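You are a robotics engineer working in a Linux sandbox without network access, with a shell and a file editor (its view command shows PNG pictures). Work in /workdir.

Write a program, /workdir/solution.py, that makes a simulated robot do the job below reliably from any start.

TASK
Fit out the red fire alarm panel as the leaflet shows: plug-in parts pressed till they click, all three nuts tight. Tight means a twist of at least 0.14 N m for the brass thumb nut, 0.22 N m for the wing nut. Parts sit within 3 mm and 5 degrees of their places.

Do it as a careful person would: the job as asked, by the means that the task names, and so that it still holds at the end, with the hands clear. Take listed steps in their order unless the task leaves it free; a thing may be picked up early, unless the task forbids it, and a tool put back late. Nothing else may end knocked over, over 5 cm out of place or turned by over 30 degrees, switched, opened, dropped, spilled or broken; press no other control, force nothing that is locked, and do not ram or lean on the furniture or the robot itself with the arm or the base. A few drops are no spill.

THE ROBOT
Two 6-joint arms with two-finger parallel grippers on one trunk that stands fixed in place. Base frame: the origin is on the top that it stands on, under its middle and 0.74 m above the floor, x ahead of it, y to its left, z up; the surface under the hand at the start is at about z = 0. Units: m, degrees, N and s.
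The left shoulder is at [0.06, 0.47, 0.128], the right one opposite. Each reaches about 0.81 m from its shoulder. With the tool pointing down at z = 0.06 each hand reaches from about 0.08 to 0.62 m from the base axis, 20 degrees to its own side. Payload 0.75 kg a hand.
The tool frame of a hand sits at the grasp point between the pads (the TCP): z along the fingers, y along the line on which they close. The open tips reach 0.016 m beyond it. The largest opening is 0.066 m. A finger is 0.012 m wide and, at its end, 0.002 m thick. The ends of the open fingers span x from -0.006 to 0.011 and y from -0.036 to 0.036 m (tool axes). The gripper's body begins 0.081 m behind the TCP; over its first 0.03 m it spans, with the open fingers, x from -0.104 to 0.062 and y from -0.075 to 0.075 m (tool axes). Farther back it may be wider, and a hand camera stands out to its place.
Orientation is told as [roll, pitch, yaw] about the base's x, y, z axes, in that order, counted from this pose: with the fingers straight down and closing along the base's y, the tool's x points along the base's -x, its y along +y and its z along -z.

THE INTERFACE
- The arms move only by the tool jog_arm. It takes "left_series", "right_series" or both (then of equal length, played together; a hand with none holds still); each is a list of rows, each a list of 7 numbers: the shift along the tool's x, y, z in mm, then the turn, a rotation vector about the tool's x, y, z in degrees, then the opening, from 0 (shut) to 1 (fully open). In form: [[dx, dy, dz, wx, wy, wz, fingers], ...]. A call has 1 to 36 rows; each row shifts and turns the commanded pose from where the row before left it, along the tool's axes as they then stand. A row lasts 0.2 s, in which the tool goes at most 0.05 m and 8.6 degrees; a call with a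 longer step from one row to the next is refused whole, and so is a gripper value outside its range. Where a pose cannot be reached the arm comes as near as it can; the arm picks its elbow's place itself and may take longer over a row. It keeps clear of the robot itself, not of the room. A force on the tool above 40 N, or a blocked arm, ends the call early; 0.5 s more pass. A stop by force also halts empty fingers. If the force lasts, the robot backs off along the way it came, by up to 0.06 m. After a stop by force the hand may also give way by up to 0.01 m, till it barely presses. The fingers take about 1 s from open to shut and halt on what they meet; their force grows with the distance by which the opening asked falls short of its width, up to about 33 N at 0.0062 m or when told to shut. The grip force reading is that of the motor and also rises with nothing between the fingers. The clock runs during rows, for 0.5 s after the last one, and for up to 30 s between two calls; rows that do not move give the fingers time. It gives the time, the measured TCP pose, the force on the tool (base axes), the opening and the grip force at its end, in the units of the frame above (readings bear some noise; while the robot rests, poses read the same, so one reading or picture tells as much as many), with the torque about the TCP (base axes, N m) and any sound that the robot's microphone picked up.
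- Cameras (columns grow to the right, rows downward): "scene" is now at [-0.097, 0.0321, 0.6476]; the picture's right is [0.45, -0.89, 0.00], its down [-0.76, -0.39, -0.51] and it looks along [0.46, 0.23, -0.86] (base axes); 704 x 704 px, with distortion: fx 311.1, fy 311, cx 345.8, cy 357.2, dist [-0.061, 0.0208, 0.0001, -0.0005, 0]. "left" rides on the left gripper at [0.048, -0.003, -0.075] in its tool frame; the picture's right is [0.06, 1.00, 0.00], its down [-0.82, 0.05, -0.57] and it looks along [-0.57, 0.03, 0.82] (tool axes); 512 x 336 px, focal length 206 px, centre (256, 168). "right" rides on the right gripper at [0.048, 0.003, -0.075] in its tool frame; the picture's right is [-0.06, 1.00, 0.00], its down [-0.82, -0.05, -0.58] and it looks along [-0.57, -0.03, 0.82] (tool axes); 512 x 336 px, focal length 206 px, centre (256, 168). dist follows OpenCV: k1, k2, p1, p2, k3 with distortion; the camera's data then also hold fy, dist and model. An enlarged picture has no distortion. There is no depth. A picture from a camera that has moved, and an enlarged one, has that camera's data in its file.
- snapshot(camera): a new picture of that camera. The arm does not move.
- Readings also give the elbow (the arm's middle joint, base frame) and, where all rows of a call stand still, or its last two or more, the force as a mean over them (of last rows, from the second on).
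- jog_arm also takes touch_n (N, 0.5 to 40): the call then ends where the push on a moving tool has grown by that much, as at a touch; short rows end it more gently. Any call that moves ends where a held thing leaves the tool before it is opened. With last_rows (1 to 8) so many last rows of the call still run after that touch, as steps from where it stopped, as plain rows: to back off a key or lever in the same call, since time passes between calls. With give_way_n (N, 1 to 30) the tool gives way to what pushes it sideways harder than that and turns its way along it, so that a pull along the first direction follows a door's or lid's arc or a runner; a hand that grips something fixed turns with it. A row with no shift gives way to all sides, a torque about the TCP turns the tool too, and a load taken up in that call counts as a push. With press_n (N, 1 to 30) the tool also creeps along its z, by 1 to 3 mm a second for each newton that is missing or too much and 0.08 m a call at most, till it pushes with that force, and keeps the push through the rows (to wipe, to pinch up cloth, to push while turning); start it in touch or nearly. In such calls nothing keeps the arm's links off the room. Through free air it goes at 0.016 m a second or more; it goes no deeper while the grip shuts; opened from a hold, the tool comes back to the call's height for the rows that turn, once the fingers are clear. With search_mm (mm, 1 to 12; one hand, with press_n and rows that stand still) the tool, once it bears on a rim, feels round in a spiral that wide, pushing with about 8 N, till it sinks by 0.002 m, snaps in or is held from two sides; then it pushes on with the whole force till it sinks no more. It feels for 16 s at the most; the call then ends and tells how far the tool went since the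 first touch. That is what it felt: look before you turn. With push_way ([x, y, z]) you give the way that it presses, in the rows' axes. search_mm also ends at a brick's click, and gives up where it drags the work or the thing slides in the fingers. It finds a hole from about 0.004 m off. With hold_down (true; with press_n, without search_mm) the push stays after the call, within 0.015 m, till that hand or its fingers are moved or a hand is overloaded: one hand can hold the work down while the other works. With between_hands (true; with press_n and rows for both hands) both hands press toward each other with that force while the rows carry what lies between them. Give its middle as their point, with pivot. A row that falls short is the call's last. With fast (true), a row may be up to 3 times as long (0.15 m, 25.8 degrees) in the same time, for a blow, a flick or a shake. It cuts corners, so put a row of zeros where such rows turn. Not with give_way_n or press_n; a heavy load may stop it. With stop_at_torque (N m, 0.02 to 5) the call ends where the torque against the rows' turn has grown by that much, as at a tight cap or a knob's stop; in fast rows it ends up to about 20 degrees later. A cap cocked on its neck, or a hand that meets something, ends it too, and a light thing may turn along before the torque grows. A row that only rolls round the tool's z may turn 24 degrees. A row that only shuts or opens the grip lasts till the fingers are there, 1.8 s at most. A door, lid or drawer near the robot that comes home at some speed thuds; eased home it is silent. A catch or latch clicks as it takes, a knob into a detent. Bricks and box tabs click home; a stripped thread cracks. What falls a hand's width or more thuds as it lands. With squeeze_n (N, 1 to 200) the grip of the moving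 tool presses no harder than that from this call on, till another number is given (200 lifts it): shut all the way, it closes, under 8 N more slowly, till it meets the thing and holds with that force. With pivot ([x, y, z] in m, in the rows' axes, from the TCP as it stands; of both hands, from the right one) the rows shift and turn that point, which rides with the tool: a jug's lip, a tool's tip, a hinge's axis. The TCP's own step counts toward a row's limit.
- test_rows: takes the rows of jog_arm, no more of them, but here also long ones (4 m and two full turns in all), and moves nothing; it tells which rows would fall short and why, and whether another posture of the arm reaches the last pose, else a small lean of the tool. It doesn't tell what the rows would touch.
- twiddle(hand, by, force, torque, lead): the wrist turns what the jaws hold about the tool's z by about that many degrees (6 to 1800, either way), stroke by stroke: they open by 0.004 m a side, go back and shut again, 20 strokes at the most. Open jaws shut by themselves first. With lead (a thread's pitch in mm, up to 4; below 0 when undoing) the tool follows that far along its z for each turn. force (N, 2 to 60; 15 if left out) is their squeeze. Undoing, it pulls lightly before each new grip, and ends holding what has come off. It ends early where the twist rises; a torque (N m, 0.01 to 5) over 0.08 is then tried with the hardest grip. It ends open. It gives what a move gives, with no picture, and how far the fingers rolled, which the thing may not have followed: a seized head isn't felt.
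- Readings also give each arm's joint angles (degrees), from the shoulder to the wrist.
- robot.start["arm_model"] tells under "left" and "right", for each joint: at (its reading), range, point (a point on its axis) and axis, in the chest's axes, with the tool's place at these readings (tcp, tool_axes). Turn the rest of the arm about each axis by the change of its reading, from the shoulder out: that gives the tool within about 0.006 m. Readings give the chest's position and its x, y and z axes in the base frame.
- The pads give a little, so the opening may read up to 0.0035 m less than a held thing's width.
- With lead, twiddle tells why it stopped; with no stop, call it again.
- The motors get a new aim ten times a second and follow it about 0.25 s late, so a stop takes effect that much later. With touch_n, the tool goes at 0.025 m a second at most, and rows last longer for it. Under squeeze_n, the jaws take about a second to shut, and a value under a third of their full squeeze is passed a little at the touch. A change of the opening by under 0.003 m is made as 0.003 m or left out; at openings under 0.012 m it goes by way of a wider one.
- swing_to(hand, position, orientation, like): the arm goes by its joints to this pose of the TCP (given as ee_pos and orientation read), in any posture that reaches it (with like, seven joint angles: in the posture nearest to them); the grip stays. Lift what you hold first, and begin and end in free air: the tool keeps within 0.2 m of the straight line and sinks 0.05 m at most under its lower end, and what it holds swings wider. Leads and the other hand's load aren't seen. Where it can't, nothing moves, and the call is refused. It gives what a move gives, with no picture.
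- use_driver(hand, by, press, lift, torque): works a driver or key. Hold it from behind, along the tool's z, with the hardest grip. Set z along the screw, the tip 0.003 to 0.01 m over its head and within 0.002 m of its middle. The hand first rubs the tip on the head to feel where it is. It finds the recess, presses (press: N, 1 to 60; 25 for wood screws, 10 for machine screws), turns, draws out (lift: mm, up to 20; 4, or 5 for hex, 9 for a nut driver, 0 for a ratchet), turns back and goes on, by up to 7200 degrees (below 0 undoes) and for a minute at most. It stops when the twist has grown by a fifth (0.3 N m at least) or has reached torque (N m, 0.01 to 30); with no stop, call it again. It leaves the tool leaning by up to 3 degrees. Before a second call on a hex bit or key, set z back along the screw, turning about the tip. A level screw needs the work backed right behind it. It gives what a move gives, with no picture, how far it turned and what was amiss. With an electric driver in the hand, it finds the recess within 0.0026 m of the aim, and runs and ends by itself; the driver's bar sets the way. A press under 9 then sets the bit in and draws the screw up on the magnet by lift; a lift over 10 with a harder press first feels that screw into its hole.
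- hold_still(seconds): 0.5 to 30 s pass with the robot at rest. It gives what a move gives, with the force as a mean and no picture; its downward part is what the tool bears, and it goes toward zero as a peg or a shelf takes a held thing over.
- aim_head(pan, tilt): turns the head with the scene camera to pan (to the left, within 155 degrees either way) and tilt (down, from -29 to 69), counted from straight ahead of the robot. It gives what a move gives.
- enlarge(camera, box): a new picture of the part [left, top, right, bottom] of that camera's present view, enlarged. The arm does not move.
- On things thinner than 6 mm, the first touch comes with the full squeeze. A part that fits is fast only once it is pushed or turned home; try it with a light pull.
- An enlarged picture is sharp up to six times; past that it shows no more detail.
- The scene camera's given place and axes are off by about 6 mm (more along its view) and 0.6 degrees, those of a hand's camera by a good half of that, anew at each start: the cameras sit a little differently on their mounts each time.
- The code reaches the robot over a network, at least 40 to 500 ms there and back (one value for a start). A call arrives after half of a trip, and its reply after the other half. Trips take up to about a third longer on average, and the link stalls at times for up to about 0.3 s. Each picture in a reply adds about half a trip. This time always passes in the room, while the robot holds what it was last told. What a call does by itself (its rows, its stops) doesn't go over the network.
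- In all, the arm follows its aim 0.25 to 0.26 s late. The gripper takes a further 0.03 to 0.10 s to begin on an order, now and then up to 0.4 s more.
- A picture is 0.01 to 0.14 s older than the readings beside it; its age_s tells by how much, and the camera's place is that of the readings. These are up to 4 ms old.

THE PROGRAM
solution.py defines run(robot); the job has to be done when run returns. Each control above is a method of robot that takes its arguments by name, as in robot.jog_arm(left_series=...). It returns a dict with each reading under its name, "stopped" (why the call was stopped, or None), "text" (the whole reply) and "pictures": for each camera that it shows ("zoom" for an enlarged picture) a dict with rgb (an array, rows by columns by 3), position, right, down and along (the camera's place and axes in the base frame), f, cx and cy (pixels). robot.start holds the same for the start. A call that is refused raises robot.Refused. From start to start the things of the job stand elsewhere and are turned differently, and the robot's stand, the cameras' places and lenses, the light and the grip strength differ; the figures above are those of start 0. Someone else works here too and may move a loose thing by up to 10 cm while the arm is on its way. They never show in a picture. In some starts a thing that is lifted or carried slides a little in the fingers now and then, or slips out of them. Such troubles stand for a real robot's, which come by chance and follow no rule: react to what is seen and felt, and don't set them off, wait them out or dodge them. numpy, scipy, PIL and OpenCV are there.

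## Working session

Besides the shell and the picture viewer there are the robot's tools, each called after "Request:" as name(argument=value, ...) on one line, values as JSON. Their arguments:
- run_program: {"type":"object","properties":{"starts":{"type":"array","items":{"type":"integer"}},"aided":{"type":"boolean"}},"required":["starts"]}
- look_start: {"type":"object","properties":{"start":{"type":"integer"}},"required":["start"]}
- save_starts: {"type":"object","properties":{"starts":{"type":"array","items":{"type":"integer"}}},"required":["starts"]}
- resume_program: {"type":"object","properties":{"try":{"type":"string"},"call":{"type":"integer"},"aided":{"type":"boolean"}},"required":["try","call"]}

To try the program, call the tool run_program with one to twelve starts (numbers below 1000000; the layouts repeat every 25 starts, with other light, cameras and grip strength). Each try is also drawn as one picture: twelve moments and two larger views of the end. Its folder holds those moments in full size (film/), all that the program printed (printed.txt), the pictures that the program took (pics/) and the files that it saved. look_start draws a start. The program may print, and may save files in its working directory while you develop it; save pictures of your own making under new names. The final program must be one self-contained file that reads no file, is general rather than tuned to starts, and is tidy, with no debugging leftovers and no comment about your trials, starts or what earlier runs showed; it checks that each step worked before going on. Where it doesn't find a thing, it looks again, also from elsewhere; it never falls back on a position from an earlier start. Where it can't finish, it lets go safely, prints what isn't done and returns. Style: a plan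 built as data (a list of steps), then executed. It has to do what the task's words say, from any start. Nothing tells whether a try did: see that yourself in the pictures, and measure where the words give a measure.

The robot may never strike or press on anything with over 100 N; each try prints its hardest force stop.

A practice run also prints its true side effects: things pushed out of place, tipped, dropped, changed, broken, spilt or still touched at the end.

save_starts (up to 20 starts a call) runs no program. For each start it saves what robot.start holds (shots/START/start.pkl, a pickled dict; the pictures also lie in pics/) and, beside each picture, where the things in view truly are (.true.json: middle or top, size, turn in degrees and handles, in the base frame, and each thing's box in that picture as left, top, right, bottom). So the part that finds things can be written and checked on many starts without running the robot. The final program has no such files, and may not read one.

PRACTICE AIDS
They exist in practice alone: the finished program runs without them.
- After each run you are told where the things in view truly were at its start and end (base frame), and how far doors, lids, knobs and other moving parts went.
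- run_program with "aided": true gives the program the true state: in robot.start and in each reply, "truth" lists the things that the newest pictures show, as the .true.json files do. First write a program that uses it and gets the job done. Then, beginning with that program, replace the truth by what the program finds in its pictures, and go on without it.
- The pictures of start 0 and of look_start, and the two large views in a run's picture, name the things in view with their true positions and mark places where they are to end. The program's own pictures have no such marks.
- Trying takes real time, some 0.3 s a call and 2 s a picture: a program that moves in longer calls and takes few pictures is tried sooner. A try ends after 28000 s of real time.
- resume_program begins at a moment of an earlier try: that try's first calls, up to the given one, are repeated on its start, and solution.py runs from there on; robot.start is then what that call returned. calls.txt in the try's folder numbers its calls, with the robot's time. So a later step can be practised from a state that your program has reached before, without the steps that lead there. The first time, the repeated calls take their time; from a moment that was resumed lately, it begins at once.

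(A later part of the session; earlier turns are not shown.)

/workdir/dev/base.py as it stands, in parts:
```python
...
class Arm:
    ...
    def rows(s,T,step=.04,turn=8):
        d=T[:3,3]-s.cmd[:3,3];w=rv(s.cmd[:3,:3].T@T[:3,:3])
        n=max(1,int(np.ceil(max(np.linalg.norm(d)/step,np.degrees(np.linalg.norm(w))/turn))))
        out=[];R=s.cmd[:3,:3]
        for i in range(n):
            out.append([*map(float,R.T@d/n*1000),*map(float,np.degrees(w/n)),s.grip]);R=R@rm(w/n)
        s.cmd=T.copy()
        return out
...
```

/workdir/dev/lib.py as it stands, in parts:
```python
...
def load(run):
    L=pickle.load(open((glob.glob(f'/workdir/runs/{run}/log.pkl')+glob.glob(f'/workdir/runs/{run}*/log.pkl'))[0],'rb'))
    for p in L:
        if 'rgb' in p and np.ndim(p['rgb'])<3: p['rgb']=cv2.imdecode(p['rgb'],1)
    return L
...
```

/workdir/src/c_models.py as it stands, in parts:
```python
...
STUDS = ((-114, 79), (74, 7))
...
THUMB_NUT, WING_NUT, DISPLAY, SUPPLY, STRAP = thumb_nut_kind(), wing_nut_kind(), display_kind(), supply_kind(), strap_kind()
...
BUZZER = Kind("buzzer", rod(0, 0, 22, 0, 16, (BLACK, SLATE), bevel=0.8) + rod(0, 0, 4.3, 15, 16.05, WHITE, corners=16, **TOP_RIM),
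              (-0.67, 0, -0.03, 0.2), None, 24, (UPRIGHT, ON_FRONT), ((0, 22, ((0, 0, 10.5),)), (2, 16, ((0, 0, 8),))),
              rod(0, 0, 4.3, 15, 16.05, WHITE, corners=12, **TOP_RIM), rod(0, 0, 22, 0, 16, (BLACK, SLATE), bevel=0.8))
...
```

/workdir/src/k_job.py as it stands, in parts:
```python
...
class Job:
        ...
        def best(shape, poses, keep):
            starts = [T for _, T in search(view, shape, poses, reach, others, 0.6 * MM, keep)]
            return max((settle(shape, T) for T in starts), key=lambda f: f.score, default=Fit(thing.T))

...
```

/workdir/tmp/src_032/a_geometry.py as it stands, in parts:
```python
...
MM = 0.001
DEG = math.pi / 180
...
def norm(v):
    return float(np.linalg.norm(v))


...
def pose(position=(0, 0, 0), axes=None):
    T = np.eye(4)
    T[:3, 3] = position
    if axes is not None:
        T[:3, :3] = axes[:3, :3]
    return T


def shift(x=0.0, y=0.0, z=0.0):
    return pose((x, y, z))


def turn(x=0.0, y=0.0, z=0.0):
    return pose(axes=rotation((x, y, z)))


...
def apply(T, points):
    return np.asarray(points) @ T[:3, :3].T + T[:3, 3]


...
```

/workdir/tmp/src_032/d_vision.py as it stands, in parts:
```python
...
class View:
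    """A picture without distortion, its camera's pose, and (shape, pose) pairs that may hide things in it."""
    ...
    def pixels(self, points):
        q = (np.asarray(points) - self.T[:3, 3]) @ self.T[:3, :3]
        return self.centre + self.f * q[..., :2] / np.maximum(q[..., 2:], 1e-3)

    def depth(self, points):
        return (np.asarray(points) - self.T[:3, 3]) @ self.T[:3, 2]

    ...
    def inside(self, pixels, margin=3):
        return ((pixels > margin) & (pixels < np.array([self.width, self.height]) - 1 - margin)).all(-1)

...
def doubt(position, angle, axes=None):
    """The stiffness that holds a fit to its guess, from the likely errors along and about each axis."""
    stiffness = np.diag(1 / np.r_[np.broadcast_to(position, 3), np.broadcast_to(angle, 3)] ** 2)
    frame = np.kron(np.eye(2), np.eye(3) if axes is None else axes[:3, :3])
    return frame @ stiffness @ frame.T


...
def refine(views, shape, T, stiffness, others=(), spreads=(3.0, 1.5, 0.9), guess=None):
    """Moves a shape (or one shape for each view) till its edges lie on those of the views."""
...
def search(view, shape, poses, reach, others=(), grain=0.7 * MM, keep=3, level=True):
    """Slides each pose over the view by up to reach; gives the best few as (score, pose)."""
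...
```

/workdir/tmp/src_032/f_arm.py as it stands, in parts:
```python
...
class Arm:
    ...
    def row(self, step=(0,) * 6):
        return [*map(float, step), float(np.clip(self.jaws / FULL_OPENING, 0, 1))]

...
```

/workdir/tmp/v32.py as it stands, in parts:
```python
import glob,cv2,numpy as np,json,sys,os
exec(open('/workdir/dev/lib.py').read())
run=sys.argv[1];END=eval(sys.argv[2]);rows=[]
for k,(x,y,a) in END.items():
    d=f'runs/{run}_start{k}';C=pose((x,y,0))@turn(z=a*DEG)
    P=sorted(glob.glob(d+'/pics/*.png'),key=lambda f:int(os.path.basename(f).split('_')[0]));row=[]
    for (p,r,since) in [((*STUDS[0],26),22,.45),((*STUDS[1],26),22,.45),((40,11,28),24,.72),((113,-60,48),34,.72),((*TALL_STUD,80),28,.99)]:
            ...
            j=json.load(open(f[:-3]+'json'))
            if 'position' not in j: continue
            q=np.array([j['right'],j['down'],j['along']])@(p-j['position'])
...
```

View /workdir/tmp/a.jpg

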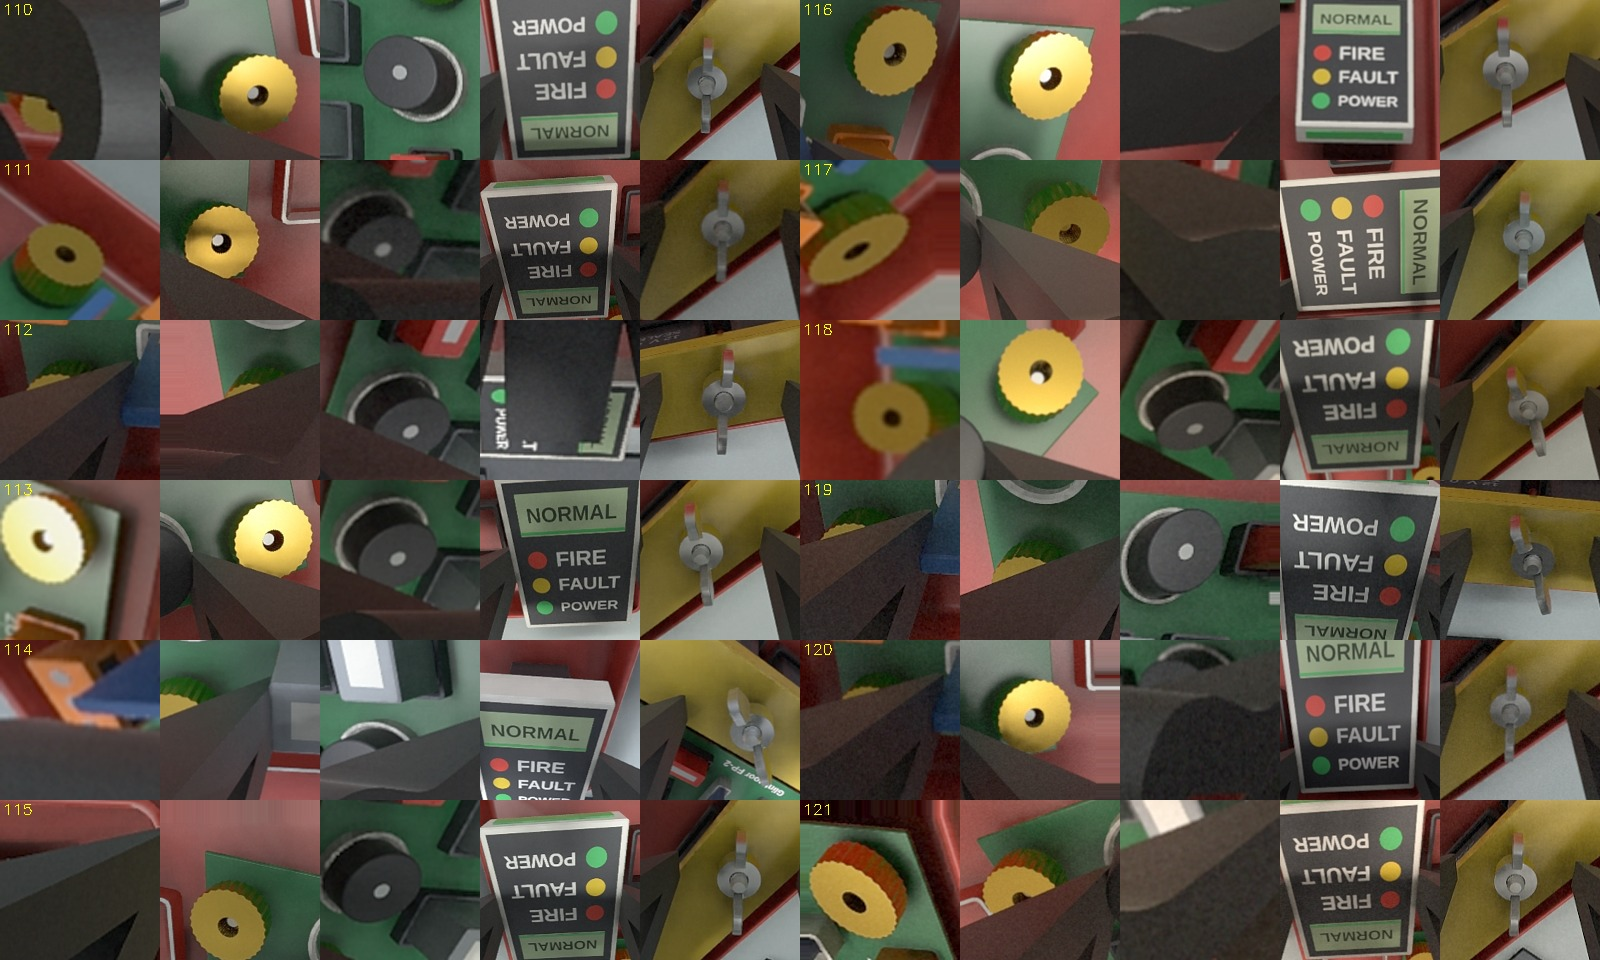

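```bash
cd /workdir; cat > tmp/v33.py <<'EOF'
import glob,cv2,numpy as np,json,sys,os
exec(open('/workdir/dev/lib.py').read())
run=sys.argv[1];END=eval(sys.argv[2]);rows=[]
for k,(x,y,a) in END.items():
    d=f'runs/{run}_start{k}';C=pose((x,y,0))@turn(z=a*DEG)
    P=sorted(glob.glob(d+'/pics/*.png'),key=lambda f:int(os.path.basename(f).split('_')[0]));row=[]
    for (K,p,r,since) in [(THUMB_NUT,(*STUDS[0],18),24,.3),(THUMB_NUT,(*STUDS[1],18),24,.33),(BUZZER,(40,11,18),26,.68),(DISPLAY,(113,-60,36),38,.76)]:
        T=C@shift(*np.array(p)*MM);best=(0,None)
        for f in P[int(len(P)*since):]:
            if not os.path.exists(f[:-3]+'json'): continue
            j=json.load(open(f[:-3]+'json'))
            if 'position' not in j or j['position'][2]>.55: continue
            v=View(dict(j,rgb=np.zeros((336,512,3))));m=apply(T,K.middle);s=v.f/v.depth(m)*r*MM
            if v.depth(m)<.05 or not v.inside(v.pixels(m),.4*s): continue
            v=View(dict(j,rgb=cv2.imread(f)[...,::-1].copy()))
            for _,U in search(v,K.shape,[T],.014,keep=1,level=False):
                fit=refine([v],K.shape,U,doubt(.004,.08));sc=fit.score*min(s/40,1)
                if sc>best[0]: best=(sc,f,v.pixels(apply(fit.T,K.middle)),s)
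        if best[1]: im=cv2.resize(cv2.getRectSubPix(cv2.imread(best[1]),(int(2*best[3]),)*2,tuple(map(float,best[2]))),(160,160),interpolation=cv2.INTER_CUBIC);im=(255*(im/255)**.7).astype('u1')
        else: im=np.zeros((160,160,3),'u1')
        row.append(im)
    cv2.putText(row[0],str(k),(2,14),0,.5,(0,255,255));rows.append(np.hstack(row))
rows+=[0*rows[0]]*(len(rows)%2);n=len(rows)//2
cv2.imwrite('tmp/a.jpg',np.hstack([np.vstack(rows[:n]),np.vstack(rows[n:])]),[1,92])
EOF
python3 tmp/v33.py 032 "{110:(.333,-.011,-88.6),111:(.349,.03,-89.6),112:(.349,.303,-89.2),113:(.345,.029,-91),114:(.245,.091,1),115:(.298,.031,-89),116:(.337,.087,-93),117:(.347,-.019,-89.4),118:(.347,-.02,-89.6),119:(.348,.381,-90),120:(.335,.088,-87.7),121:(.342,-.015,-91)}"
cat > tmp/m32.py <<'EOF'
import numpy as np
# case, board, battery x2, supply, strap, plugs x4, cards x2, relays x2, fuses x2 (mm), copied from the run's true end places
E={110:"333 -11 375 10 271 -36 268 75 388 -127 269 19 409 68 411 30 412 -8 413 -46 365 86 366 52 378 -32 379 -64 339 21 340 -15",
111:"349 30 391 51 286 118 286 8 401 -88 286 61 426 109 427 71 427 33 428 -5 383 93 382 127 394 -23 393 9 355 27 355 63",
112:"349 303 391 324 285 390 287 279 402 187 286 335 427 382 427 344 428 306 428 268 382 400 383 366 394 282 394 250 355 336 356 300",
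113:"345 29 389 48 282 7 283 117 395 -90 283 61 425 104 425 66 424 28 424 -10 381 90 382 124 390 6 390 -26 352 24 353 60",
114:"245 91 225 133 269 30 159 28 362 146 214 28 167 168 205 169 243 170 281 171 149 124 183 125 299 137 267 136 250 98 214 97",
115:"298 31 339 53 236 8 233 118 351 -86 235 62 374 110 375 72 376 34 376 -4 330 129 331 95 342 11 343 -21 303 64 304 28",
116:"337 87 382 104 280 177 273 68 383 -35 276 123 421 159 419 121 416 83 414 45 376 147 378 181 381 62 379 30 344 82 346 118",
117:"347 -19 389 2 285 -43 284 67 400 -137 284 11 424 59 425 21 425 -17 426 -55 380 78 381 44 392 -72 392 -40 353 13 353 -22",
118:"347 -20 389 0 284 67 285 -44 399 -138 285 11 425 57 425 19 426 -19 426 -57 381 76 381 42 392 -42 392 -74 353 12 354 -24",
119:"348 381 391 400 286 468 287 358 400 263 286 412 427 457 427 419 427 381 427 343 383 476 383 442 393 358 393 326 355 376 355 412",
120:"335 88 377 110 269 172 274 63 392 -28 272 118 410 169 412 131 413 93 415 55 367 152 365 186 382 36 380 68 342 85 340 121",
121:"342 -15 385 5 281 73 279 -38 391 -135 279 17 421 61 421 23 420 -15 420 -53 378 81 377 47 385 -69 386 -37 349 17 348 -19"}
A={110:-88.6,111:-89.6,112:-89.2,113:-91,114:1,115:-89,116:-93,117:-89.4,118:-89.6,119:-90,120:-87.7,121:-91}
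B=np.array([-20,43]);S=[[B],*[[(-87,-62),(23,-62)]]*2,[(118,52)],[(-32,-62)],*[[B+(x,36)] for x in(-57,-19,19,57)],*[[B+(-76,-8),B+(-42,-8)]]*2,*[[B+(42,2),B+(74,2)]]*2,*[[B+(-12,-36),B+(24,-36)]]*2]
for k,s in E.items():
    P=np.array(s.split(),float).reshape(-1,2);a=np.radians(A[k]);L=(P[1:]-P[0])@np.array([[np.cos(a),-np.sin(a)],[np.sin(a),np.cos(a)]])
    print(k,'worst mm',round(max(min(np.linalg.norm(p-q) for q in c) for p,c in zip(L,S)),1),end='; ')
EOF
python3 tmp/m32.py
```

```text
110 worst mm 1.3; 111 worst mm 2.1; 112 worst mm 1.4; 113 worst mm 1.5; 114 worst mm 1.2; 115 worst mm 2.1; 116 worst mm 1.5; 117 worst mm 1.5; 118 worst mm 0.9; 119 worst mm 1.0; 120 worst mm 1.3; 121 worst mm 1.9; 
```

View /workdir/tmp/a.jpg

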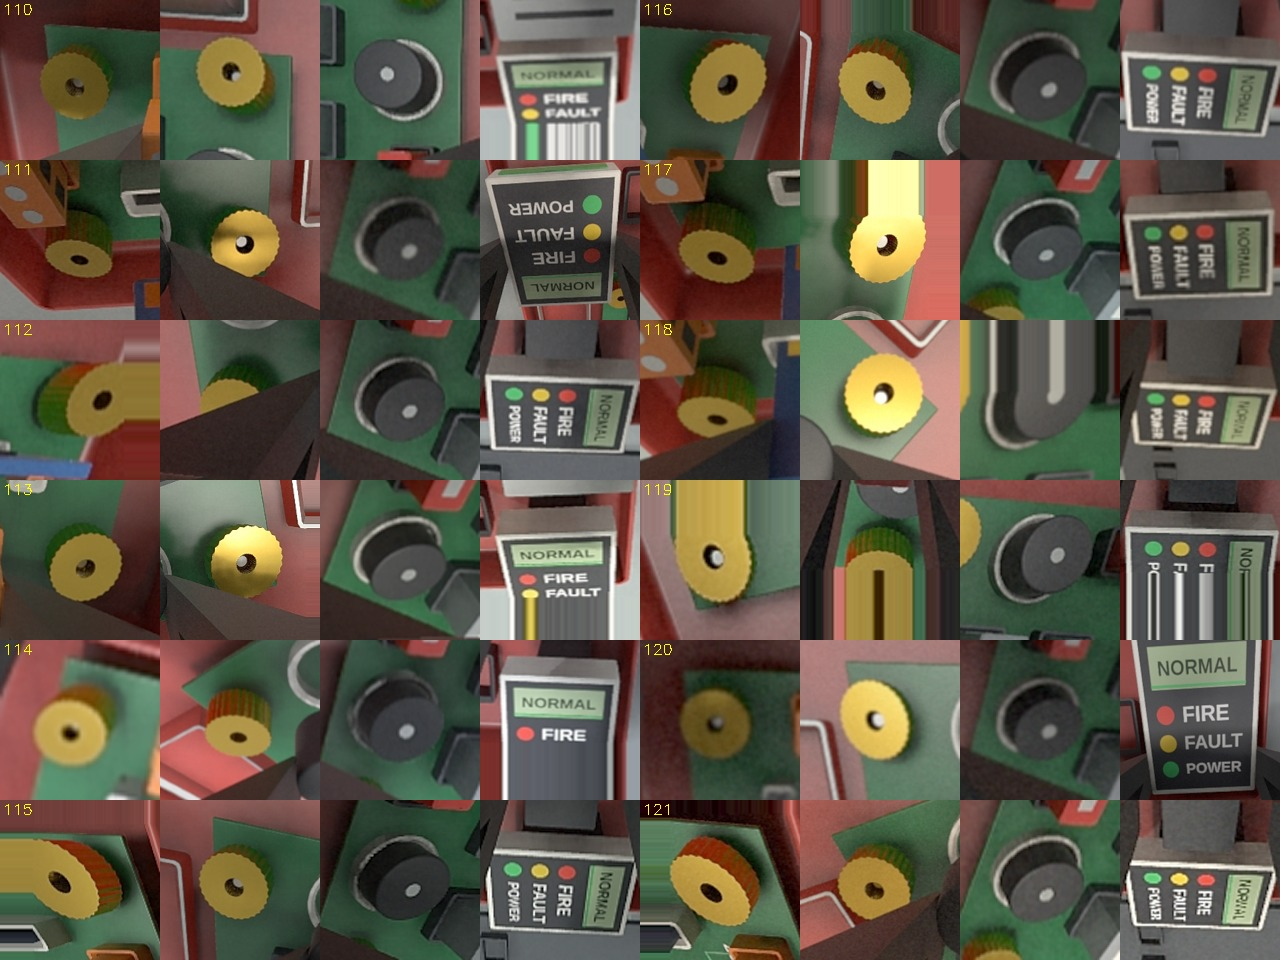

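```bash
cd /workdir && cmp solution.py tmp/final_032.py && echo "identical to the tested build" && python3 -c "import ast;ast.parse(open('solution.py').read());print('parses')" && wc -l solution.py && grep -nE "open\(|np\.load|imread|pickle|truth|imwrite" solution.py | head
```

```text
identical to the tested build
parses
2876 solution.py
```

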